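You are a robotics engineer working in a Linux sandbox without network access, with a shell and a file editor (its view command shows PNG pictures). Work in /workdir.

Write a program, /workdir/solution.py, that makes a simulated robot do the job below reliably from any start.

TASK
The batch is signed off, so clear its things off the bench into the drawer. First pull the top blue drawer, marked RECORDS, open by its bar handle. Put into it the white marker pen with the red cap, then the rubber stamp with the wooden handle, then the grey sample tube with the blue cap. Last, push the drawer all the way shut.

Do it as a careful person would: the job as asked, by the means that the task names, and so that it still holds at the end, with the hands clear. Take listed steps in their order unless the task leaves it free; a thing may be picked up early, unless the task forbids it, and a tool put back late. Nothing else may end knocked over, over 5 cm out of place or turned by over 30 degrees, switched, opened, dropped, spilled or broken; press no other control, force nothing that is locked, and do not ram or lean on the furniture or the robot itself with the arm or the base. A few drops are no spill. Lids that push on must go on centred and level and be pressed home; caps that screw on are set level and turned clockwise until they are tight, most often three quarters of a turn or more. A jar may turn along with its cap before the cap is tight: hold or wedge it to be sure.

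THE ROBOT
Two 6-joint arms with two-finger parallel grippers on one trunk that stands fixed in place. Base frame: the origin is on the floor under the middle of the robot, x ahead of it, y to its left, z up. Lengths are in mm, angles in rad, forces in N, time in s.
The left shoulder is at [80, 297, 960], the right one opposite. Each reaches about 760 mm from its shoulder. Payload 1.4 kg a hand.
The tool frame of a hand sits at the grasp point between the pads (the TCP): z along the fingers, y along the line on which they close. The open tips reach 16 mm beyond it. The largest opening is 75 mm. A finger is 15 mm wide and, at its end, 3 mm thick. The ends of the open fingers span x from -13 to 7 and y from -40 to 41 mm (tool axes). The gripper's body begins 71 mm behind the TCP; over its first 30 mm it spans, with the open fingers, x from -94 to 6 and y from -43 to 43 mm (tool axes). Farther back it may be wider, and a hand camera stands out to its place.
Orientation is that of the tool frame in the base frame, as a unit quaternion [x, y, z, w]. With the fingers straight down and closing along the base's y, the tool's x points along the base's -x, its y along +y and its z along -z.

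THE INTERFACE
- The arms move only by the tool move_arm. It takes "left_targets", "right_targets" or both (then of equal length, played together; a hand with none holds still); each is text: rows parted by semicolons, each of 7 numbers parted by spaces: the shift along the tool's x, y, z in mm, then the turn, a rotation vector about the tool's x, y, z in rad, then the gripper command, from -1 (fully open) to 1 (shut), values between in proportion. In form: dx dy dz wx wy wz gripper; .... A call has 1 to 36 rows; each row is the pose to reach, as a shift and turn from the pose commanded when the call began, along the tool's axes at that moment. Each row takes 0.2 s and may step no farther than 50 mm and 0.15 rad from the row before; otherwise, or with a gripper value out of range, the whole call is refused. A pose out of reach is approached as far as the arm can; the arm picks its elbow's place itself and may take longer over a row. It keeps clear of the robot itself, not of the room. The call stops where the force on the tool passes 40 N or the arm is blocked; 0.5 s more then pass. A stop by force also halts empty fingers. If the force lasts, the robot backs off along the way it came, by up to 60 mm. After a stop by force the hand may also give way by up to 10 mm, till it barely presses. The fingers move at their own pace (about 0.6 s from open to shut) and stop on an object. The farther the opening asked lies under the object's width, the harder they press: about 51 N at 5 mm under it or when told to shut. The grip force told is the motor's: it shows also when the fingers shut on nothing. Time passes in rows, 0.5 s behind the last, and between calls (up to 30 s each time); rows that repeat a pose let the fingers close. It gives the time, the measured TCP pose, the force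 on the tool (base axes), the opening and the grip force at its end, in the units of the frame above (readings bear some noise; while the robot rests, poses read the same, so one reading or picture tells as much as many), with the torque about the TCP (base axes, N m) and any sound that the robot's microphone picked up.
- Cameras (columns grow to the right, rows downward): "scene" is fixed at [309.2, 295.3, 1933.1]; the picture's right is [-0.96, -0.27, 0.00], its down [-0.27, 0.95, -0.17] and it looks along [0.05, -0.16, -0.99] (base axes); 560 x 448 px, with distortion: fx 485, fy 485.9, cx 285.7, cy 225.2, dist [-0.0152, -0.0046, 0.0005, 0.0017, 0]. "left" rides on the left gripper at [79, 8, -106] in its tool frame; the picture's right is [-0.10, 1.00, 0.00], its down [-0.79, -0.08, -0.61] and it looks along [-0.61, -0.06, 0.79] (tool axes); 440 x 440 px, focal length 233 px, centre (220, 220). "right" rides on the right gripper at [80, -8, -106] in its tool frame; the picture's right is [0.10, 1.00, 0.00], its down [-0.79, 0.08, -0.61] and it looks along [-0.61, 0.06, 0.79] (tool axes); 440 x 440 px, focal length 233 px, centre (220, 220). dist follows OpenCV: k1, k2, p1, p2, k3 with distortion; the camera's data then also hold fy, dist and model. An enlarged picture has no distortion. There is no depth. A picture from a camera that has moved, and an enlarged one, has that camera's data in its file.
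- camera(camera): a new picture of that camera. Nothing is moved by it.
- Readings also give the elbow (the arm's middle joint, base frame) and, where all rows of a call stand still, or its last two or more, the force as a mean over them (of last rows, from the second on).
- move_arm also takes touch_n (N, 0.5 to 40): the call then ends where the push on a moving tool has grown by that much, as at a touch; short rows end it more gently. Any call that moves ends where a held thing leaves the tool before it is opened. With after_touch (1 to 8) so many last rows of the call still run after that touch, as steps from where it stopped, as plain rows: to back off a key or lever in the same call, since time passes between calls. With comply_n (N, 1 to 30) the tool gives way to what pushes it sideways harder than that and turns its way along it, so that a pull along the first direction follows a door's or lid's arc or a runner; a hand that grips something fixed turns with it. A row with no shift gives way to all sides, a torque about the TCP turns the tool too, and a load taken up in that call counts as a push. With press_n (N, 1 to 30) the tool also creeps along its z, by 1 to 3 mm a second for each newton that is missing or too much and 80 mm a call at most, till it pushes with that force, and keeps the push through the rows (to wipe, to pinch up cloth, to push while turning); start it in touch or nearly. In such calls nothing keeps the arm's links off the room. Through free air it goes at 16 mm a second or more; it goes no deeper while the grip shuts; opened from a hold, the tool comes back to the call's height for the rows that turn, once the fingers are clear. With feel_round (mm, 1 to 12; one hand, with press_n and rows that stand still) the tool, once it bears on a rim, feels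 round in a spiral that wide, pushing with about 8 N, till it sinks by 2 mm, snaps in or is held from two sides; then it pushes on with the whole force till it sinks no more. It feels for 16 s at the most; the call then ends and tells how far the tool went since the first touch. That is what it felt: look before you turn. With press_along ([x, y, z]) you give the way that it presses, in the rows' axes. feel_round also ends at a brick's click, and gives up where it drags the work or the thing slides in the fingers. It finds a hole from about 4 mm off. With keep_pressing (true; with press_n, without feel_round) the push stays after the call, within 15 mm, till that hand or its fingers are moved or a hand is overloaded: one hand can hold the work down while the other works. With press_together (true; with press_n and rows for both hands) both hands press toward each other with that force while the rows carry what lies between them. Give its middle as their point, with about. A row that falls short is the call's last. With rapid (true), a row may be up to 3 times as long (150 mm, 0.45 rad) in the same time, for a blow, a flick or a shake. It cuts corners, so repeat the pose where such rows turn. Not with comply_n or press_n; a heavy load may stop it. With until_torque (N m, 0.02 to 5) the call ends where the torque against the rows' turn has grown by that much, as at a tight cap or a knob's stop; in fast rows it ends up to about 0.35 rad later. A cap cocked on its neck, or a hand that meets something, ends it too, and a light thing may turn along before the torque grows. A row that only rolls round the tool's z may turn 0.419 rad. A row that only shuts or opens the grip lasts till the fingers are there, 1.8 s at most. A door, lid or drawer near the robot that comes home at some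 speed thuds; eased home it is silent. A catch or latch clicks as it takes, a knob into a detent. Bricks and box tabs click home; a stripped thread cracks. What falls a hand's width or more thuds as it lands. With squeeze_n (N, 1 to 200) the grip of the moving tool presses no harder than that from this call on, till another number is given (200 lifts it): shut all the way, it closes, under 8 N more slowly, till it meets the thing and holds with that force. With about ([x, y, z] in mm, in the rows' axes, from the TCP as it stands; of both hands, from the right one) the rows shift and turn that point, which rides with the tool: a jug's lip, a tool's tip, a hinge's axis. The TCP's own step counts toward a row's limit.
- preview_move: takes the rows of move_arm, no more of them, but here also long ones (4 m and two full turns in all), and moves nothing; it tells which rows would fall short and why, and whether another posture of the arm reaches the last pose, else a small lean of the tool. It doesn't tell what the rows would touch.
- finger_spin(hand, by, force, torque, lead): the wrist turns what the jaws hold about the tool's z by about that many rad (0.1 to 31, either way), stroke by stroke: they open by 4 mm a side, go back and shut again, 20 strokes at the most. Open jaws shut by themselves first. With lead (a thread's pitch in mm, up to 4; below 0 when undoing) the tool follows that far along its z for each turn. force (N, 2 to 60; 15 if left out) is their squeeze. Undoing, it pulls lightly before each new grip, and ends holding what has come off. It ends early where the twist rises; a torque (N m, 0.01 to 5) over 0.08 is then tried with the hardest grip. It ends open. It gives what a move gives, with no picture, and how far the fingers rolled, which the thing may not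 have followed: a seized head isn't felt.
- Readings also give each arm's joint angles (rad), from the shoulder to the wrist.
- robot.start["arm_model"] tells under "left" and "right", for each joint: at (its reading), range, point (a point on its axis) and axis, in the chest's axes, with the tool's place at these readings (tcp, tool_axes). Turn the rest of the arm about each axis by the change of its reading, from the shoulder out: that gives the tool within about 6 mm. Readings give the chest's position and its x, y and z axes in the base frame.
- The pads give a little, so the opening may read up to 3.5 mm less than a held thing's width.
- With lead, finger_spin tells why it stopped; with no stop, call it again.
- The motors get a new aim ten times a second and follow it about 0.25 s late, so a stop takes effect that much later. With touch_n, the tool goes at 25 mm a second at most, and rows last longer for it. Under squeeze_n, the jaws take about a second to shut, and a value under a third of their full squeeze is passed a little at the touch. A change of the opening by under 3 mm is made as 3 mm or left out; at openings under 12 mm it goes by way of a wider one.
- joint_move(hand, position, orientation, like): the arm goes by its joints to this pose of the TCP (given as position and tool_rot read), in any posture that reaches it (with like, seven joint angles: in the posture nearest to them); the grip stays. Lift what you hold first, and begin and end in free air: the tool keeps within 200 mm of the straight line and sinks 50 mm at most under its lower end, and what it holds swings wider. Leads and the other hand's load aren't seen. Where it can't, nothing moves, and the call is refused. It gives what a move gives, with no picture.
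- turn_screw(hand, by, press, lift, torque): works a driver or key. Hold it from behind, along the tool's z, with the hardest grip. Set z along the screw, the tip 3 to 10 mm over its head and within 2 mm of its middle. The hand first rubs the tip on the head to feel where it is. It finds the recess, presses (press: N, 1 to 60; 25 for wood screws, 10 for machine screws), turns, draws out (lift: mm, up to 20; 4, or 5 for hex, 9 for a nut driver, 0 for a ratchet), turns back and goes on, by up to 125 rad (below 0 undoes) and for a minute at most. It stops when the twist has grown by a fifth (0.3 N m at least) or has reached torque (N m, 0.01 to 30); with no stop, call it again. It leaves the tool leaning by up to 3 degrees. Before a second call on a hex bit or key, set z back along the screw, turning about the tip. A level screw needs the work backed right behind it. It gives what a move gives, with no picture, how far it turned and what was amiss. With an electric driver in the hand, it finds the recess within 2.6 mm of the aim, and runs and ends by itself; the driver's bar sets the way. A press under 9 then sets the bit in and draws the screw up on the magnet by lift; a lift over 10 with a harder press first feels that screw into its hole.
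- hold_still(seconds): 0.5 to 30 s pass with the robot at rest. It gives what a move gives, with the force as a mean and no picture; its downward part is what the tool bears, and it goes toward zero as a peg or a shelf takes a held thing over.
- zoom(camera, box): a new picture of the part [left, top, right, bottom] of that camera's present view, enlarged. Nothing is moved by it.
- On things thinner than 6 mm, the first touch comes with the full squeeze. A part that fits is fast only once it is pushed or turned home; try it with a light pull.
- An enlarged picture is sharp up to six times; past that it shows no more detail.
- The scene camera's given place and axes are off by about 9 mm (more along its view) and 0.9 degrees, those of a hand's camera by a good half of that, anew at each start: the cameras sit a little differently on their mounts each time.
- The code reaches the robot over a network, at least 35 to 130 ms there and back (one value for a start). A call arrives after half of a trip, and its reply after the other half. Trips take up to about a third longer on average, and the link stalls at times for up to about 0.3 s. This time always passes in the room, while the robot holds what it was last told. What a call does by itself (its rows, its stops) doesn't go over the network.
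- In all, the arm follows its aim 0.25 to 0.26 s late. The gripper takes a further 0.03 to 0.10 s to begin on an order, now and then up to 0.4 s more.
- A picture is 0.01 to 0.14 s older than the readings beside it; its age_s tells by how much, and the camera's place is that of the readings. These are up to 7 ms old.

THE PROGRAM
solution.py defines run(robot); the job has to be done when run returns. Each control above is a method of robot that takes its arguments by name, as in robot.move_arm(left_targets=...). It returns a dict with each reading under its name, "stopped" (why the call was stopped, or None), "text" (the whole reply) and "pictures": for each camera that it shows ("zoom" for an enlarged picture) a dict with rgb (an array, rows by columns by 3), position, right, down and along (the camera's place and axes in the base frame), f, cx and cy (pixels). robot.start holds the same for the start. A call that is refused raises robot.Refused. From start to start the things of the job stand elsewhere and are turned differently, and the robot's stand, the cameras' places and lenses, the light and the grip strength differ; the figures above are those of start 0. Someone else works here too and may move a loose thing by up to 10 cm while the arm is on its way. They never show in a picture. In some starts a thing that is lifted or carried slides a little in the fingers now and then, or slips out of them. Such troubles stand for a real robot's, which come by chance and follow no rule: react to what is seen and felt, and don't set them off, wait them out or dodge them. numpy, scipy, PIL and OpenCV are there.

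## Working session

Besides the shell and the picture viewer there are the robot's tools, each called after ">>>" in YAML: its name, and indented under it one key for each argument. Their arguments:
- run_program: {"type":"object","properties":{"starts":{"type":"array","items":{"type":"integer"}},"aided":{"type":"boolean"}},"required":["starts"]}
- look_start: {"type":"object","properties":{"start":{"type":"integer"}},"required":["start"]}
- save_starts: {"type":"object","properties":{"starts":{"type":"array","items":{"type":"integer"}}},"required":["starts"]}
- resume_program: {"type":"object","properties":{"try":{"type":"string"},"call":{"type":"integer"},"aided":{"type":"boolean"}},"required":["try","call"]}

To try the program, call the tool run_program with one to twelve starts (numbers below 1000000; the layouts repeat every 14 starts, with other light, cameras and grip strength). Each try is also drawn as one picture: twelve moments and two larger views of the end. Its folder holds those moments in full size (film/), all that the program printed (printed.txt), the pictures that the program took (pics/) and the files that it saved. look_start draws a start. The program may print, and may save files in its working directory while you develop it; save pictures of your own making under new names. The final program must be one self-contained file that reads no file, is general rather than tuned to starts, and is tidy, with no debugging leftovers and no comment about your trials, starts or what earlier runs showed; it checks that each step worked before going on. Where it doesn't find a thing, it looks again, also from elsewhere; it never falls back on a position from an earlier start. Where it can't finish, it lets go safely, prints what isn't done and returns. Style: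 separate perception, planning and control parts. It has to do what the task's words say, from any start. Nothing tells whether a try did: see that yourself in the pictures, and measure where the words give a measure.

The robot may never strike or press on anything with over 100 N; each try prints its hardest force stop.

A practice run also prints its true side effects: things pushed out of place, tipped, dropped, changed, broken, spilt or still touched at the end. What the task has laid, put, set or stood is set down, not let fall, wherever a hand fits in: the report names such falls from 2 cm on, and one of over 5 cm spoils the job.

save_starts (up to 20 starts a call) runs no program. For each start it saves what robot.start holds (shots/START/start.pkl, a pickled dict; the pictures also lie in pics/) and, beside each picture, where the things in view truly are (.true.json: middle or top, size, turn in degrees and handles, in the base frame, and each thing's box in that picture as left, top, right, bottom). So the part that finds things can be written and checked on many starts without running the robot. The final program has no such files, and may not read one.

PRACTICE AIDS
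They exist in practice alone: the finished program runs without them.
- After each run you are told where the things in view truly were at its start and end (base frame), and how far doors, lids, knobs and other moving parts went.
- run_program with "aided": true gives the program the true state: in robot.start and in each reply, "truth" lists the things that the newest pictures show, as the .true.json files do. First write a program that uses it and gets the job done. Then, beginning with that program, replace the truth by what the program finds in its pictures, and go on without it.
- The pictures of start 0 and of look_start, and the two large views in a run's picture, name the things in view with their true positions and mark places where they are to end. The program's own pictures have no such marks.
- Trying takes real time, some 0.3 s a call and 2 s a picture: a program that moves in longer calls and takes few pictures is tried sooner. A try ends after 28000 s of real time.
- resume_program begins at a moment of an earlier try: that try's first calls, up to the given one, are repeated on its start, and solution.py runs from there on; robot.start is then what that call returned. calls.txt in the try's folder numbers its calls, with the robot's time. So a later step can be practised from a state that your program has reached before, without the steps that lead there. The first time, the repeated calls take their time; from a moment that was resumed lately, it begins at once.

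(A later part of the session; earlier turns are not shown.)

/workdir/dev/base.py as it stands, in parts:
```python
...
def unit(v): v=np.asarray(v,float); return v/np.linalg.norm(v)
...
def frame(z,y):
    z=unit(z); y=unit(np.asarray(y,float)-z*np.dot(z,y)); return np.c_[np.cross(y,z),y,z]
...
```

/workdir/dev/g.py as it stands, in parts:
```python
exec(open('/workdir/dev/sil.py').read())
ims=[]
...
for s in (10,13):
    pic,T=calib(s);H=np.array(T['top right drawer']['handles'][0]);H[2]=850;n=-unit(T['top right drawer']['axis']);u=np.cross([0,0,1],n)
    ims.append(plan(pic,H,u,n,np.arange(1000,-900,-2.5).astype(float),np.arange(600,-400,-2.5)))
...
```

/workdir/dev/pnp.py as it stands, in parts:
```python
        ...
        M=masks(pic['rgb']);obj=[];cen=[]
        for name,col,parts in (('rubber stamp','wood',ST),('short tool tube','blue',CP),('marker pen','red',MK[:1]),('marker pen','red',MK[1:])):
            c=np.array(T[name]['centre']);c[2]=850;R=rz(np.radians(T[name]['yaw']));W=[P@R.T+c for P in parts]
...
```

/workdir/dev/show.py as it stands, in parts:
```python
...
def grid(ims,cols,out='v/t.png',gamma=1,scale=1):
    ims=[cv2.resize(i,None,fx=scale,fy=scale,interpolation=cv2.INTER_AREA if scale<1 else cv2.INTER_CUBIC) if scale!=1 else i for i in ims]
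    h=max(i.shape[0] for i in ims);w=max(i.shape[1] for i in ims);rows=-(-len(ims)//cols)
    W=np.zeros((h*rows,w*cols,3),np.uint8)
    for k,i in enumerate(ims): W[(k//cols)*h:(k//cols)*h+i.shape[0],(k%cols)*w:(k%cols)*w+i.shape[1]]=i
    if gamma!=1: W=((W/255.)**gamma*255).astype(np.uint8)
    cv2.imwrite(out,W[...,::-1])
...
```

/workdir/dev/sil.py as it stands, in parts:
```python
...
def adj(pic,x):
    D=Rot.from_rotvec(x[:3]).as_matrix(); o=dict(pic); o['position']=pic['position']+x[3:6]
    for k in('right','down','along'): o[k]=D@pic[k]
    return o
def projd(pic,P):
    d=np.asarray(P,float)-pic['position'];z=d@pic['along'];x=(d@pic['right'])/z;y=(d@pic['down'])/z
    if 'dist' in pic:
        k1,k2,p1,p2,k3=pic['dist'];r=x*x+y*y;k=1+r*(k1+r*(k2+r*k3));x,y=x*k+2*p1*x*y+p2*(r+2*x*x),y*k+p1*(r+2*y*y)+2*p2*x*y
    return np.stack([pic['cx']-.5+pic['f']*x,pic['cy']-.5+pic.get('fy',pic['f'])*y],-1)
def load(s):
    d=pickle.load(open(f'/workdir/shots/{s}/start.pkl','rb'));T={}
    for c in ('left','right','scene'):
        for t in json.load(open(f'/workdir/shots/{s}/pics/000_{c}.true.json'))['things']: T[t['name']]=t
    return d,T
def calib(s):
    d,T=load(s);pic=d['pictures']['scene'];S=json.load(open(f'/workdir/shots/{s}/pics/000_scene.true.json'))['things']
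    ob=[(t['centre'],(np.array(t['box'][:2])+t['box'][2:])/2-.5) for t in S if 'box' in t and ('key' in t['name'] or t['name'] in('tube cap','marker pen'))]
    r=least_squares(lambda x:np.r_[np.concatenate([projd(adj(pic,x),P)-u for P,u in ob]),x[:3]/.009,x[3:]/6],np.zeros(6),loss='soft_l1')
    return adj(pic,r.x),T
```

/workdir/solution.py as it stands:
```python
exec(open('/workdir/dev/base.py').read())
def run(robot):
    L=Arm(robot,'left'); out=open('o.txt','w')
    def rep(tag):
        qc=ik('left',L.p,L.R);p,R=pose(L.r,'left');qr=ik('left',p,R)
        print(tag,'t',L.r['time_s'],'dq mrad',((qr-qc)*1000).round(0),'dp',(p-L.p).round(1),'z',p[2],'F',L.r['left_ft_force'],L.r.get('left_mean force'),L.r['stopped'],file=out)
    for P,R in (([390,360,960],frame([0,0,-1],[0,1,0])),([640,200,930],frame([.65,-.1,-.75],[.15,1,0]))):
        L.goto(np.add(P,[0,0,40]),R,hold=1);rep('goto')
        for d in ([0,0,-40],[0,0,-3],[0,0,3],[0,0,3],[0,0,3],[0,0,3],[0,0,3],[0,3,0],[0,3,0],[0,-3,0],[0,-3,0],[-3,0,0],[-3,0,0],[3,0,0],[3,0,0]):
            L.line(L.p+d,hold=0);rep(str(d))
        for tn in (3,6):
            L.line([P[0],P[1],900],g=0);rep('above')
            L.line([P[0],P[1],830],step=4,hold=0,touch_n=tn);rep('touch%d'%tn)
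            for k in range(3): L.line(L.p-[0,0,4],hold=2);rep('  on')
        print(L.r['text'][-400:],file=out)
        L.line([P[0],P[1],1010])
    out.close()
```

```bash
cd /workdir; cat $(ls -d runs/*_start1 | tail -1)/o.txt | grep -v "^right\|^chest" | cut -c1-210
```

```text
goto t 1.4 dq mrad [ 1. -7.  5.  7. -5.  3.] dp [-2.7 -1.8  1.5] z 1001.5 F [-8.2, -3.2, -3.7] None None
[0, 0, -40] t 2.2 dq mrad [  1.   4. -16.  11.  -4.   1.] dp [ 1.4 -0.9  2.6] z 962.6 F [5.0, 0.0, 2.7] None None
[0, 0, -3] t 3.0 dq mrad [  1.   5. -16.  12.  -6.  -1.] dp [ 1.1 -1.   2.4] z 959.4 F [4.9, 0.5, 1.3] None None
[0, 0, 3] t 3.8 dq mrad [-0.  6. -4.  4. -5. -0.] dp [ 0.3 -0.8 -0.7] z 959.3 F [-3.3, -0.6, -1.6] None None
[0, 0, 3] t 4.6 dq mrad [ 3.  5. -0.  1. -3. -1.] dp [ 0.  -1.4 -1.7] z 961.3 F [3.0, 0.9, 1.5] None None
[0, 0, 3] t 5.4 dq mrad [ 2.  4.  8. -5. -3. -0.] dp [-0.4 -1.2 -3.1] z 962.9 F [-2.1, -0.7, -0.4] None None
[0, 0, 3] t 6.2 dq mrad [ 3.  4.  9. -6. -3.  1.] dp [-0.3 -1.5 -3.3] z 965.7 F [-1.4, 0.4, -1.9] None None
[0, 0, 3] t 7.0 dq mrad [ 0.  2. 13. -8. -5. -2.] dp [-0.9 -1.  -3.7] z 968.3 F [-5.5, -1.8, -3.7] None None
[0, 3, 0] t 7.8 dq mrad [ 7.  2.  6. -3. -3.  5.] dp [ 0.  -3.2 -2. ] z 970.0 F [-2.3, -0.9, -1.5] None None
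[0, 3, 0] t 8.6 dq mrad [ 5. -1.  6. -4. -4.  5.] dp [ 0.  -2.6 -1.1] z 970.9 F [-2.1, -1.2, -1.4] None None
[0, -3, 0] t 9.5 dq mrad [ 0.  1.  3. -4. -4. -2.] dp [ 0.3 -0.6 -1.2] z 970.8 F [-0.7, -0.1, -0.4] None None
[0, -3, 0] t 10.3 dq mrad [-4.  5. -1. -3. -4. -4.] dp [ 0.9  1.1 -1.4] z 970.6 F [-0.2, 0.9, 0.3] None None
[-3, 0, 0] t 11.1 dq mrad [-3. 15. -8.  2. -3. -3.] dp [ 1.6  0.8 -3. ] z 969.0 F [4.4, 1.6, 1.0] None None
[-3, 0, 0] t 11.9 dq mrad [ -3.  17. -12.   6.  -4.  -3.] dp [ 1.5  0.5 -2.6] z 969.4 F [5.6, 1.8, 0.7] None None
[3, 0, 0] t 12.7 dq mrad [-3.  5.  5.  2. -4. -3.] dp [-1.8  0.1 -2.6] z 969.4 F [-1.7, 0.5, -2.0] None None
[3, 0, 0] t 13.5 dq mrad [-3. -9. 11. -3. -4. -3.] dp [-1.8  0.3  0.3] z 972.3 F [-8.1, -0.2, -3.3] None None
above t 14.7 dq mrad [ -4. -12.  -2.  -2.  -5.  -4.] dp [1.5 0.9 4. ] z 904.0 F [0.0, 1.1, 1.9] None None
touch3 t 17.8 dq mrad [0. 0. 0. 0. 0. 0.] dp [0. 0. 0.] z 866.0 F [-0.3, 0.7, 0.1] None stopped in row 12 (left hand): the force on the tool changed by as much as was asked; the commanded pose now lies on the r
  on t 19.0 dq mrad [ 2. -6. -8.  7.  3.  0.] dp [1.5 0.  3.5] z 865.5 F [-1.5, 0.4, 2.5] [-1.01, 0.36, 2.05] None
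  on t 20.2 dq mrad [  2. -10. -17.  20.   3.   0.] dp [1.7 0.1 7.3] z 865.3 F [-1.1, 0.2, 4.3] [-0.19, 0.68, 4.64] None
  on t 21.4 dq mrad [  2. -15. -25.  34.   3.   0.] dp [ 1.8  0.1 11.1] z 865.1 F [1.8, 0.5, 6.4] [2.63, 1.61, 7.82] None
above t 22.6 dq mrad [ 3. 25.  1. -4.  2.  1.] dp [-0.9 -0.9 -8.2] z 891.8 F [1.8, 1.0, -1.7] None None
touch6 t 23.8 dq mrad [0. 0. 0. 0. 0. 0.] dp [0. 0. 0.] z 889.9 F [-1.5, -0.4, -0.3] None stopped in row 3 (left hand): the force on the tool changed by as much as was asked; the commanded pose now lies on the 
  on t 25.0 dq mrad [ 1. -5. -2. -5.  0.  1.] dp [2.3 0.1 1.7] z 887.6 F [2.0, 0.7, 0.8] [2.22, 0.28, 0.84] None
  on t 26.2 dq mrad [-0. -9. -1. -4. -0. -0.] dp [2.  0.3 2.9] z 884.8 F [1.5, 0.6, 1.7] [2.13, 0.24, 1.23] None
  on t 27.4 dq mrad [  1. -13.  -3.  -3.   1.   1.] dp [2.5 0.3 4.5] z 882.4 F [1.1, 0.4, 0.3] [0.93, 0.48, 1.47] None
5, 0.7, -0.1]
left joints allow a turn about the tool's z of: [1.92, -2.269]
goto t 31.4 dq mrad [  2. -36.  42. -20.   6.  -3.] dp [-3.3  0.6  7.1] z 977.1 F [-5.5, 1.4, -1.1] None None
[0, 0, -40] t 32.2 dq mrad [  1. -15.  12. -10.   5.  -3.] dp [-0.1  0.3  4.8] z 934.8 F [3.4, -0.5, 0.9] None None
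[0, 0, -3] t 33.0 dq mrad [  2. -11.   1.  -2.   6.  -3.] dp [ 0.5 -0.   6.3] z 933.3 F [3.3, -0.2, 1.9] None None
[0, 0, 3] t 33.9 dq mrad [  1. -12.  13. -13.   6.  -3.] dp [0.4 0.2 3.4] z 933.4 F [-2.1, 0.3, 0.1] None None
[0, 0, 3] t 34.6 dq mrad [  2. -14.  23. -22.   6.  -3.] dp [ 0.  -0.   1.7] z 934.7 F [-1.9, 0.1, -1.1] None None
[0, 0, 3] t 35.5 dq mrad [  2. -11.  15. -16.   6.  -3.] dp [ 0.5 -0.2  2.6] z 938.6 F [-5.1, 1.5, -2.0] None None
[0, 0, 3] t 36.3 dq mrad [  2. -12.  10. -16.   6.  -3.] dp [ 1.6 -0.2  5.1] z 944.1 F [-5.2, 1.2, -2.1] None None
[0, 0, 3] t 37.1 dq mrad [  2. -14.  16. -18.   6.  -3.] dp [ 0.9 -0.1  4.3] z 946.3 F [-8.5, 0.9, -1.5] None None
[0, 3, 0] t 37.9 dq mrad [  4. -11.  10. -15.   9.   2.] dp [ 1.2 -1.2  4.6] z 946.6 F [0.3, 0.5, -1.2] None None
[0, 3, 0] t 38.7 dq mrad [  7.  -9.   5. -13.  11.   4.] dp [ 1.4 -2.8  4.7] z 946.7 F [3.4, -1.1, 1.4] None None
[0, -3, 0] t 39.5 dq mrad [  3. -11.  11. -16.   9.   2.] dp [ 1.2 -0.9  4.5] z 946.5 F [-0.7, 0.0, -0.2] None None
[0, -3, 0] t 40.3 dq mrad [  2. -14.  16. -19.   7.  -1.] dp [ 0.9 -0.   4.2] z 946.2 F [-6.9, 1.8, -1.7] None None
[-3, 0, 0] t 41.1 dq mrad [  0.  -0.   9. -12.   4.  -3.] dp [ 0.8  0.6 -1.7] z 940.3 F [7.2, -1.4, 1.1] None None
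[-3, 0, 0] t 41.9 dq mrad [ 0. 10. -3.  1.  5. -4.] dp [ 0.4  0.9 -4.6] z 937.4 F [7.0, -0.6, 0.8] None None
[3, 0, 0] t 42.7 dq mrad [  1.  -5.  15. -11.   6.  -4.] dp [-0.6  0.8 -1.3] z 940.7 F [-10.2, 2.0, -3.0] None None
[3, 0, 0] t 43.5 dq mrad [  2. -19.   6. -12.   7.  -2.] dp [ 1.5 -0.  10. ] z 952.0 F [-9.6, 2.2, -1.8] None None
above t 44.7 dq mrad [  2. -20.  -7.   4.   7.  -2.] dp [ 1.9 -0.1 13.3] z 913.3 F [0.7, -0.6, 2.3] None None
touch3 t 46.0 dq mrad [0. 0. 0. 0. 0. 0.] dp [0. 0. 0.] z 906.0 F [-6.9, 0.8, -1.8] None stopped in row 3 (left hand): the force on the tool changed by as much as was asked; the commanded pose now lies on the r
  on t 47.2 dq mrad [  1.  -2. -10.   6.   1.   0.] dp [ 1.3 -0.8  4.5] z 906.5 F [-4.4, 0.8, 0.0] [-2.06, 0.27, 0.09] None
  on t 48.4 dq mrad [  1.  -4. -23.  16.   2.   0.] dp [ 2.3 -1.   8.7] z 906.7 F [0.3, 0.3, 1.8] [0.49, -0.3, 1.95] None
  on t 49.6 dq mrad [  1.  -6. -27.  17.   2.  -0.] dp [ 3.1 -1.  11.2] z 905.2 F [0.5, -0.5, 1.7] [0.23, -0.36, 2.03] None
above t 50.6 dq mrad [ 1. -7. -2. -2.  1. -2.] dp [ 1.2 -0.5  4.8] z 904.8 F [-5.3, 1.7, -1.0] None None
touch6 t 53.9 dq mrad [0. 0. 0. 0. 0. 0.] dp [0. 0. 0.] z 869.4 F [-3.9, 0.8, -0.5] None stopped in row 13 (left hand): the force on the tool changed by as much as was asked; the commanded pose now lies on the 
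  on t 55.1 dq mrad [  0.  -5. -11.  24.   1.  -2.] dp [-1.4  0.2  4.1] z 869.5 F [-5.4, -0.1, 0.1] [-5.97, 1.08, 0.33] None
  on t 56.4 dq mrad [  1. -10. -19.  35.   1.  -1.] dp [-1.4  0.1  7.8] z 869.2 F [-3.4, 2.4, 2.1] [-3.23, 0.97, 1.93] None
  on t 57.6 dq mrad [ -0. -13. -25.  41.  -1.  -2.] dp [-0.3  0.2 11.5] z 868.9 F [0.3, 0.8, 2.8] [1.04, 0.15, 3.17] None
, -0.7]
left joints allow a turn about the tool's z of: [2.094, -2.094]
```

```bash
cd /workdir
python3 - <<'E'
exec(open('/workdir/dev/sil.py').read())
import glob
seen={}
for s in range(34):
    d,T=load(s);H=np.array(T['top right drawer']['handles'][0]);n=-unit(T['top right drawer']['axis']);u=np.cross([0,0,1],n)
    for k,t in T.items():
        if k in seen or k in('marker pen','rubber stamp','tube cap','short tool tube'): continue
        f=lambda P:[round(float(v)) for v in(np.dot(P-H,n),np.dot(P-H,u),P[2])]
        seen[k]=1;print(k,f(np.array(t['centre'])),[f(np.array(h)) for h in t.get('handles',[])],t.get('size'))
log=pickle.load(open('runs/006_start0/log.pkl','rb'))
H=np.array([618,45,742.]);n=unit([1,1,0]);u=np.cross([0,0,1],n)
def ray(pic,uv): return unit(pic['along']+pic['right']*(uv[0]+.5-pic['cx'])/pic['f']+pic['down']*(uv[1]+.5-pic['cy'])/pic['f'])
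ims=[]
def rect(pic,o,ex,ey,xs,ys,step=50):
    X,Y=np.meshgrid(xs,ys);uv=projd(pic,o+X[...,None]*ex+Y[...,None]*ey).astype(np.float32)
    im=cv2.remap(pic['rgb'],uv[...,0],uv[...,1],cv2.INTER_CUBIC);im=((im/255.)**.6*255).astype(np.uint8)
    for i,x in enumerate(xs):
        if x%step==0: im[::6,i]=(0,255,255);cv2.putText(im,str(int(x)),(i+2,10),0,.3,(255,255,0))
    for i,y in enumerate(ys):
        if y%step==0: im[i,::6]=(0,255,255);cv2.putText(im,str(int(y)),(2,i-2),0,.3,(255,255,0))
    return im
H0=H*[1,1,0]
ims.append(rect(log[0][1],H0,u,np.array([0,0,1.]),np.arange(250,-350,-1.25),np.arange(900,300,-1.25)))
ims.append(rect(log[0][1],H0+40*n,u,np.array([0,0,1.]),np.arange(250,-350,-1.25),np.arange(900,300,-1.25)))
pic,T=calib(0);z=dict(log[5][1]);z.update({k:pic[k] for k in('position','right','down','along')})
ims.append(rect(z,H0+[0,0,780],u,n,np.arange(350,-350,-1.25),np.arange(100,-400,-1.25)))
grid(ims,3)
E
```

```text
top right drawer [202, 0, 702] [[0, 0, 742]] None
pulse key [327, 330, 909] [[327, 330, 912]] None
start key [157, -91, 1050] [[153, -90, 1050]] None
main switch [155, -100, 950] [[146, -100, 950]] None
stop key [157, -156, 1050] [[153, -155, 1050]] None
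clamp switch [154, -280, 950] [[147, -280, 950]] None
time dial [154, -190, 950] [[147, -190, 950]] None
park key [157, -285, 1050] [[154, -285, 1050]] None
reference key [157, -220, 1050] [[154, -220, 1050]] None
emergency stop [134, -325, 1130] [[131, -325, 1130]] None
tool pallet [381, 665, 870] [] [266.0, 166.0, 40.0]
long sample mill [412, 615, 919] [] [10.0, 10.0, 128.0]
short sample mill [411, 675, 899] [] [10.0, 10.0, 89.0]
```

View /workdir/v/t.png

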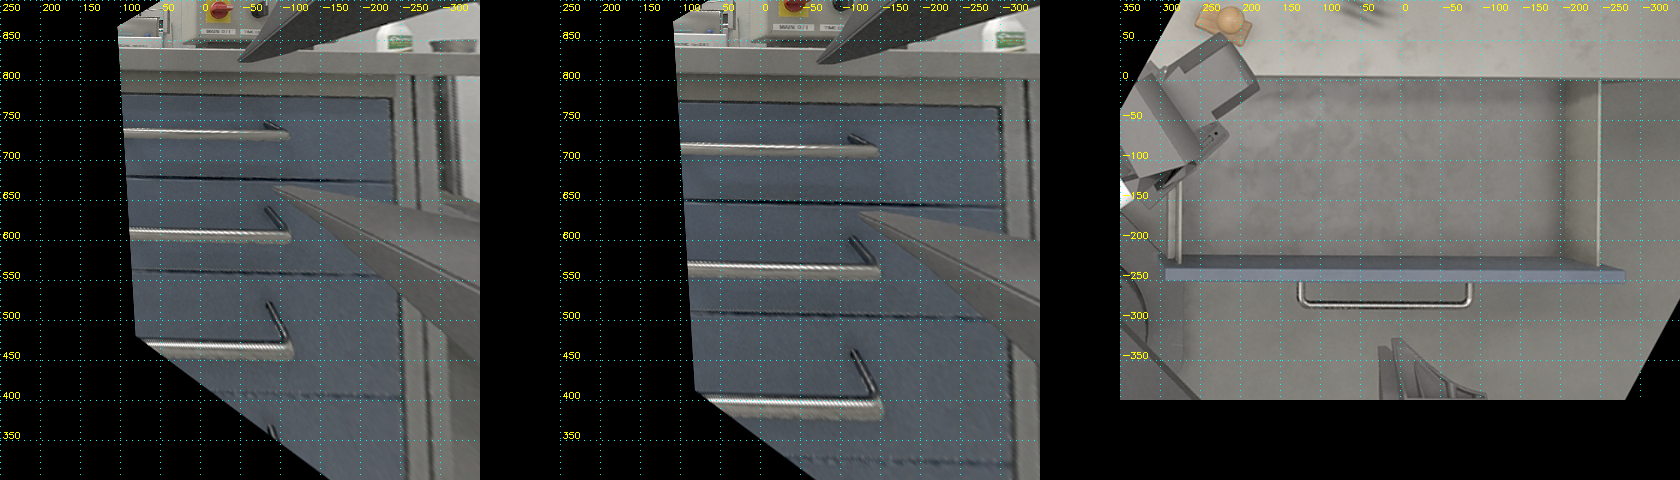

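```bash
mkdir -p /workdir/dev/parts; cd /workdir/dev/parts; cat > 10_models.py <<'E'
"""Clear a marker pen, a rubber stamp and a sample tube off a bench into its top drawer.

The file has five parts: models, perception, planning, control and the job itself.
Lengths are in mm and angles in rad; a pose is a 4 x 4 matrix, and most functions
take stacks of poses or postures as well as single ones.
"""
from dataclasses import dataclass, replace

import cv2
import numpy as np
from numpy.linalg import inv, norm
from scipy.ndimage import gaussian_filter1d, uniform_filter1d
from scipy.optimize import least_squares
from scipy.sparse.csgraph import dijkstra
from scipy.spatial.distance import cdist
from scipy.spatial.transform import Rotation

# ======================================================================================
# Models: geometry, the arms, the furniture and the three things
# ======================================================================================

X, Y, Z = 0, 1, 2
DEG = np.pi / 180


def shift(x=0.0, y=0.0, z=0.0):
    offset = np.stack(np.broadcast_arrays(x, y, z), -1)
    pose = np.tile(np.eye(4), offset.shape[:-1] + (1, 1))
    pose[..., :3, 3] = offset
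    return pose


def turn(axis, angle):
    i, j = (axis + 1) % 3, (axis + 2) % 3
    pose = np.tile(np.eye(4), np.shape(angle) + (1, 1))
    pose[..., i, i] = pose[..., j, j] = np.cos(angle)
    pose[..., j, i] = np.sin(angle)
    pose[..., i, j] = -np.sin(angle)
    return pose


def apply(pose, points):
    return points @ np.swapaxes(pose[..., :3, :3], -1, -2) + pose[..., None, :3, 3]


def place(pose):
    return pose[..., :3, 3]


def unit(vector):
    return vector / norm(vector, axis=-1, keepdims=True)


def rotation_vector(pose):
    return Rotation.from_matrix(pose[..., :3, :3]).as_rotvec()


def nudged(pose, offset, rotation):
    """The pose shifted, and turned about its own origin, along the outer frame's axes."""
    result = shift(*offset) @ pose
    result[:3, :3] = Rotation.from_rotvec(rotation).as_matrix() @ pose[:3, :3]
    return result


def combinations(*values):
    return [grid.ravel() for grid in np.meshgrid(*values, indexing="ij")]


def balls_along(start, end, radius, count):
    return np.c_[np.linspace(start, end, count), np.full(count, radius)]


def moved_balls(pose, balls):
    centres = apply(pose, balls[:, :3])
    return np.concatenate([centres, np.broadcast_to(balls[:, 3:], centres.shape[:-1] + (1,))], -1)


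POINTING_DOWN = turn(Y, np.pi)
WIDEST_GAP = 75.0
TIP_REACH = 16.0
JOINT_LOW = np.array([-2.583, -1.536, 0.48, -1.536, 0.035, -2.059])  # the elbow is kept bent
JOINT_HIGH = np.array([3.019, 2.059, 3.054, 1.536, 3.107, 2.059])
# Sections through a finger, from tip to root: tool z, least and greatest tool x, thickness.
FINGER_SECTIONS = ((16, -12, 5, 3), (0, -26, 5, 7), (-17, -39, 5, 12), (-34, -53, 5, 17), (-62, -92, 5, 25))


def finger_corners(gap, side):
    return np.array([(x, side * (gap / 2 + y), z) for z, low, high, thick in FINGER_SECTIONS
                     for x in (low, high) for y in (0, thick)])


def finger_balls(gap):
    rows = []
    for count, (z, low, high, thick) in zip((2, 3, 3, 3, 4), FINGER_SECTIONS):
        r = max(thick / 2, 3)
        for y in (-(gap + thick) / 2, (gap + thick) / 2):
            rows.append(balls_along((low + r, y, min(z, 13)), (high - r, y, min(z, 13)), r, count))
    return np.concatenate(rows)


class ArmModel:
    """Kinematics and shape of one arm. Postures are motor readings; `offsets` and `base_shift`
    hold what the hand camera has shown about how the true arm differs from them."""

    UPPER_ARM, FOREARM, WRIST, HAND = 264.0, (245.0, 0.0, 60.0), 74.0, (44.0, 0.0, 166.3)

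    def __init__(self, side):
        self.sign = 1 if side == "left" else -1
        self.foot = np.array([60.0, 300.0 * self.sign, 960.0])
        self.offsets, self.base_shift = np.zeros(6), np.zeros(3)
        rail = [balls_along((x, -31, -79), (x, 31, -79), 15, 3) for x in (-9, -32, -56, -79)]
        motor = balls_along((-44, 0, -115), (-44, 0, -175), 32, 3)
        stalk = balls_along((0, 4 * self.sign, -124), (70, 8 * self.sign, -124), 8, 5)
        self.hand_balls = np.concatenate(rail + [motor, stalk, [(99, 8 * self.sign, -121, 22)]])

    def links(self, posture):
        q = np.moveaxis(posture + self.offsets, -1, 0)
        base = shift(*(self.foot + self.base_shift)) @ turn(Z, -self.sign * q[0])
        upper = base @ shift(20) @ turn(Y, q[1])
        fore = upper @ shift(z=self.UPPER_ARM) @ turn(Y, q[2] - np.pi / 2)
        wrist = fore @ shift(*self.FOREARM) @ turn(Y, q[3])
        roll = wrist @ shift(self.WRIST) @ turn(Z, self.sign * (q[4] - np.pi / 2)) @ turn(X, -self.sign * q[5])
        return upper, fore, wrist, roll @ (turn(Y, np.pi / 2) @ shift(*self.HAND))

    def tool(self, posture):
        return self.links(posture)[-1]

    def solve(self, tool):
        """The posture that gives a tool pose; NaN where it is too far away."""
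        centre = place(tool @ shift(*-np.array(self.HAND))) - self.foot - self.base_shift
        heading = np.arctan2(centre[..., 1], centre[..., 0])
        m = turn(Z, -heading) @ tool @ turn(Y, -np.pi / 2)
        pitch = np.arctan2(-m[..., 2, 0], m[..., 0, 0])
        yaw = np.arcsin(np.clip(m[..., 1, 0], -1, 1))
        roll = np.arctan2(-m[..., 1, 2], m[..., 1, 1])
        out = norm(centre[..., :2], axis=-1) - 20 - self.WRIST * np.cos(pitch)
        up = centre[..., 2] + self.WRIST * np.sin(pitch)
        a, b = self.UPPER_ARM, norm(self.FOREARM)
        cosine = (out ** 2 + up ** 2 - a * a - b * b) / (2 * a * b)
        bend = np.arccos(np.where(abs(cosine) < 1, cosine, np.nan))
        shoulder = np.arctan2(out, up) - np.arctan2(b * np.sin(bend), a + b * np.cos(bend))
        elbow = bend + np.arctan2(self.FOREARM[2], self.FOREARM[0])
        return np.stack([-self.sign * heading, shoulder, elbow, pitch - shoulder - elbow + np.pi / 2,
                         np.pi / 2 + self.sign * yaw, -self.sign * roll], -1) - self.offsets

    def body_balls(self, posture):
        """Balls that cover the upper arm, the forearm with the wrist, and the hand; and the tool pose."""
        upper, fore, wrist, tool = self.links(posture)
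        fore_balls = np.r_[[(0, 0, 0, 46)], balls_along((30, 0, 50), (245, 0, 60), 40, 5)]
        wrist_balls = np.array([(30, 0, 15, 42), (74, 0, 60, 42)], float)
        return (moved_balls(upper, balls_along((0, 0, 90), (0, 0, 210), 32, 3)),
                np.concatenate([moved_balls(fore, fore_balls), moved_balls(wrist, wrist_balls)], -2),
                moved_balls(tool, self.hand_balls), tool)


def joint_room(posture):
    """How far a posture is from the nearest joint limit; negative if it cannot be taken."""
    return np.nan_to_num(np.minimum(posture - JOINT_LOW, JOINT_HIGH - posture), nan=-1.0).min(-1)


# Boxes are (x from, x to, y from, y to, z from, z to). The robot's own are in the base frame.
ROBOT_BOXES = np.array([(-65, 175, -415, 415, 860, 893), (-70, 110, -70, 70, 0, 860),
                        (-65, -5, -30, 30, 893, 1420), (-150, 130, -150, 150, 1420, 1750)], float)

# The bench frame lies on the floor under the middle of the shut drawer's bar, which is in line
# with the bench's front edge: x runs into the bench and y along it to the left.
BENCH_TOP, BENCH_RIGHT_END, FREE_DEPTH = 850.0, -380.0, 300.0
BAR_HEIGHTS, BAR_HALF_LENGTH, BAR_THICKNESS = (742.0, 621.0, 490.0), 107.0, 12.0
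DRAWER_FLOOR, DRAWER_HALF_WIDTH, FRONT_FACE, FRONT_BACK = 677.0, 260.0, 36.0, 58.0
WORKTOP = (0, 750, BENCH_RIGHT_END, 2000, 818, BENCH_TOP)
CABINETS = (FRONT_FACE, 750, BENCH_RIGHT_END, 2000, 0, 818)
LOWER_BARS = (-8, 40, -115, 115, 0, 630)
DOOR_HANDLES = (-8, 40, 600, 1000, 0, 818)
INSTRUMENTS = (FREE_DEPTH, 750, -55, 2000, BENCH_TOP, 1010)
BACK_ROW = (480, 750, -55, 2000, BENCH_TOP, 1400)
CONTROL_BOX = (128, 750, -385, -50, BENCH_TOP, 1200)
SIDE_TABLE = (-20, 750, -1300, BENCH_RIGHT_END, 0, 1200)
OVER_THE_THINGS = (-20, FREE_DEPTH, BENCH_RIGHT_END, 2000, BENCH_TOP, 948)
UNEXPLORED_BENCH = [(-20, 750, -3000, 3000, 0, 948), (128, 750, -3000, 3000, 0, 1200)]


def lathe(*profile):
    """Points round the z axis for (z, radius) pairs."""
    angle = np.arange(24) * 15 * DEG
    return np.concatenate([np.c_[r * np.cos(angle), r * np.sin(angle), np.full(24, z)] for z, r in profile])


def bevelled_block(half_x, half_y, low, high, bevel):
    half = np.array([half_x, half_y, (high - low) / 2]) - bevel
    corner = half + bevel * unit(np.array(combinations(*[[0.0, 1.0]] * 3)).T[1:])
    return np.concatenate([corner * s for s in np.array(combinations(*[[-1, 1]] * 3)).T]) + (0, 0, (low + high) / 2)


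@dataclass(frozen=True, eq=False)
class Kind:
    """The shape of a thing, in a frame whose z is its long axis."""
    name: str
    colour: str
    parts: tuple          # convex point sets that together make its coloured portion
    rims: tuple           # rings where the colour ends on its surface
    balls: np.ndarray     # cover for keeping clear of it
    rests: tuple          # its poses on a level surface at height 0
    standing_grip: tuple  # height and width where it is taken when it stands
    lying_grip: tuple     # the middle, half length and width of the stretch where it is taken when it lies


ON_ITS_SIDE = turn(Y, np.pi / 2)
MARKER = Kind(
    "marker pen", "red",
    (lathe((18, 9.5), (64.5, 9.5), (67.5, 7.4)), lathe((-67.5, 7.6), (-66.5, 8.3), (-61.5, 8.3))),
    (lathe((18, 9.3)), lathe((-61.5, 8.3))),
    balls_along((0, 0, -58), (0, 0, 58), 10, 9),
    (shift(z=8.8) @ ON_ITS_SIDE,), (), (0, 40, 17))
STAMP = Kind(
    "rubber stamp", "wood",
    (bevelled_block(31, 16, 4.5, 18.5, 4), lathe((18.5, 8.5), (36.5, 6.6)),
     lathe((36.5, 6.6), (54.4, 13.4), (59.5, 15.1), (67.8, 14.5), (72, 11.8), (78, 0.5))),
    (),
    np.r_[balls_along((-18, 0, 8), (18, 0, 8), 18, 3), [(0, 0, 36, 10), (0, 0, 63, 15.5)]],
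    (np.eye(4), shift(z=16) @ ON_ITS_SIDE @ turn(Z, np.pi / 2), shift(z=31) @ turn(Y, 107 * DEG)),
    (63, 30), (60, 0, 30))
TUBE = Kind(
    "sample tube", "blue",
    (lathe((83, 16.4), (96.5, 16.4), (97, 15.9)),),
    (lathe((83, 14)),),
    balls_along((0, 0, 12), (0, 0, 85), 17, 5),
    (np.eye(4), shift(z=14) @ turn(Y, 88.5 * DEG)),
    (89, 32.5), (52, 12, 28))
KINDS = (MARKER, STAMP, TUBE)


def stands(pose):
    return pose[2, 2] > 0.8


def heading_of(pose):
    """The turn about the vertical that brings a rest pose to this pose."""
    direction = pose[:3, X] if stands(pose) else pose[:3, Z]
    return np.arctan2(direction[1], direction[0])


def rest_of(kind, pose):
    level = turn(Z, -heading_of(pose)) @ pose
    return max(kind.rests, key=lambda rest: 3 * rest[2, 2] * level[2, 2] + 3 * rest[0, 2] * level[0, 2]
               + abs(rest[2, 0] * level[2, 0]) + abs(rest[2, 1] * level[2, 1]))


def middle_of(kind, pose):
    return apply(pose, kind.balls[:, :3]).mean(-2)


E
cat > 30_planning.py <<'E'
# ======================================================================================
# Planning: clearance, routes, viewpoints, the pull on the drawer, grasps and landings
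# ======================================================================================

LEVERS = np.array([450, 450, 350, 220, 170, 150.0])  # mm that the hand moves per rad of each joint
JOINT_MARGIN = 0.06
TRAVEL_MARGIN = 30.0
CLOSE_MARGIN = 9.0
BACK_OFF = 45.0


def box_distance(points, boxes):
    nearest = np.full(points.shape[:-1], 1e4, np.float32)
    axes = np.moveaxis(points, -1, 0).astype(np.float32, order="C")
    for box in np.asarray(boxes, np.float32):
        beyond = [np.maximum(box[2 * i] - axes[i], axes[i] - box[2 * i + 1]) for i in range(3)]
        outside = np.sqrt(sum(np.maximum(b, 0) ** 2 for b in beyond))
        nearest = np.minimum(nearest, outside + np.minimum(np.maximum.reduce(beyond), 0))
    return nearest


def ball_distance(points, balls):
    if not len(balls):
        return np.full(points.shape[:-1], 1e4)
    return (cdist(points.reshape(-1, 3), balls[:, :3]) - balls[:, 3]).min(1).reshape(points.shape[:-1])


def drawer_boxes(opening):
    """The drawer's walls, its floor and its bar, in the bench frame."""
    back, side = FRONT_BACK - opening, DRAWER_HALF_WIDTH
    walls = [(FRONT_FACE - opening, back, -290, 290, 650, 782),
             (back, 60, side, side + 20, 650, 775), (back, 60, -side - 20, -side, 650, 775)]
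    floor = (back, 60, -side, side, 650, DRAWER_FLOOR)
    bar = (-7 - opening, FRONT_FACE - opening, -114, 114, BAR_HEIGHTS[0] - 7, BAR_HEIGHTS[0] + 7)
    return walls, floor, bar


@dataclass(frozen=True)
class Space:
    """What one arm has to keep clear of. The fingers and their load may meet the `touchable` items."""
    arm: ArmModel
    bench: np.ndarray
    boxes: list
    balls: np.ndarray
    touchable_boxes: list
    touchable_balls: np.ndarray
    gap: float = WIDEST_GAP
    load: np.ndarray = None  # balls round what the hand holds, in the tool frame

    def distance(self, points):
        in_bench = apply(inv(self.bench), points)
        return np.minimum.reduce([box_distance(in_bench, self.boxes), box_distance(points, ROBOT_BOXES),
                                  ball_distance(points, self.balls)])

    def clearance(self, postures):
        """The least distance to an obstacle for each posture; negative if it cannot be taken."""
        flat = postures.reshape(-1, 6)
        result = np.full(len(flat), -1e3)
        usable = np.flatnonzero(joint_room(flat) > 0)
        for i in range(0, len(usable), 400):
            result[usable[i:i + 400]] = self._clearance(flat[usable[i:i + 400]])
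        return result.reshape(postures.shape[:-1])

    def _clearance(self, postures):
        upper, fore, hand, tool = self.arm.body_balls(postures)
        tips = finger_balls(self.gap) if self.load is None else np.r_[finger_balls(self.gap), self.load]
        tips = moved_balls(tool, tips)
        body = np.concatenate([fore, hand], 1)
        every = np.concatenate([body, tips], 1)
        touchable = np.minimum(box_distance(apply(inv(self.bench), body[..., :3]), self.touchable_boxes),
                               ball_distance(body[..., :3], self.touchable_balls))
        shoulder = np.broadcast_to(np.r_[self.arm.foot - (0, 0, 15), 55], (len(postures), 1, 4))
        own, end = np.concatenate([upper, shoulder], 1)[:, None], np.concatenate([hand, tips], 1)[:, :, None]
        to_itself = norm(end[..., :3] - own[..., :3], axis=-1) - end[..., 3] - own[..., 3]
        return np.minimum.reduce([(self.distance(every[..., :3]) - every[..., 3]).min(1),
                                  (self.distance(upper[..., :3]) - upper[..., 3]).min(1) + 15,
                                  (touchable - body[..., 3]).min(1), to_itself.min((1, 2))])

    def without_touching(self):
        return replace(self, boxes=self.boxes + self.touchable_boxes, touchable_boxes=[],
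                       balls=np.r_[self.balls, self.touchable_balls], touchable_balls=np.zeros((0, 4)))


class World:
    """What is known of the room: the bench frame, how far the drawer is out and where the things are."""

    def __init__(self):
        self.bench = None
        self.drawer_found = False
        self.opening = 0.0
        self.things = {}

    def local(self, point):
        return apply(inv(self.bench), np.reshape(point, (-1, 3))).reshape(np.shape(point))

    def over_bench(self, point, inset=0.0):
        x, y, _ = np.moveaxis(self.local(point), -1, 0)
        free = (x > inset) & (x < FREE_DEPTH + 15 - inset)
        if not self.drawer_found:
            return free
        return free & (y > BENCH_RIGHT_END + inset) & ((y > CONTROL_BOX[3]) | (x < CONTROL_BOX[0]))

    def over_drawer(self, point, inset=0.0):
        x, y, _ = np.moveaxis(self.local(point), -1, 0)
        return (x > FRONT_BACK - self.opening + inset) & (x < 60) & (abs(y) < DRAWER_HALF_WIDTH - inset)

    def in_drawer(self, kind):
        middle = middle_of(kind, self.things[kind])
        return bool(middle[2] < 780 and self.over_drawer(middle))

    def thing_balls(self, kinds):
        return np.concatenate([np.zeros((0, 4))] + [moved_balls(self.things[k], k.balls) for k in kinds])

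    def space(self, arm, idle_balls, target=None, carried=None, opening=None):
        """The obstacles for an arm. `target` (a kind) counts as touchable, `carried` not at all."""
        others = [k for k in self.things if k not in (target, carried)]
        balls = np.r_[self.thing_balls(others), idle_balls]
        if not self.drawer_found:
            return Space(arm, self.bench, list(UNEXPLORED_BENCH), balls, [], np.zeros((0, 4)))
        walls, floor, bar = drawer_boxes(self.opening if opening is None else opening)
        fixed = [CABINETS, LOWER_BARS, DOOR_HANDLES, INSTRUMENTS, BACK_ROW, CONTROL_BOX, SIDE_TABLE]
        edge = (WORKTOP[0], 40, *WORKTOP[2:5], BENCH_TOP - 20)
        fixed[0] = (*CABINETS[:5], edge[5] - 20)
        return Space(arm, self.bench, fixed + walls, balls, [WORKTOP, floor, bar],
                     self.thing_balls([target] if target in self.things else []))


E
echo
```

```text
(no output)
```

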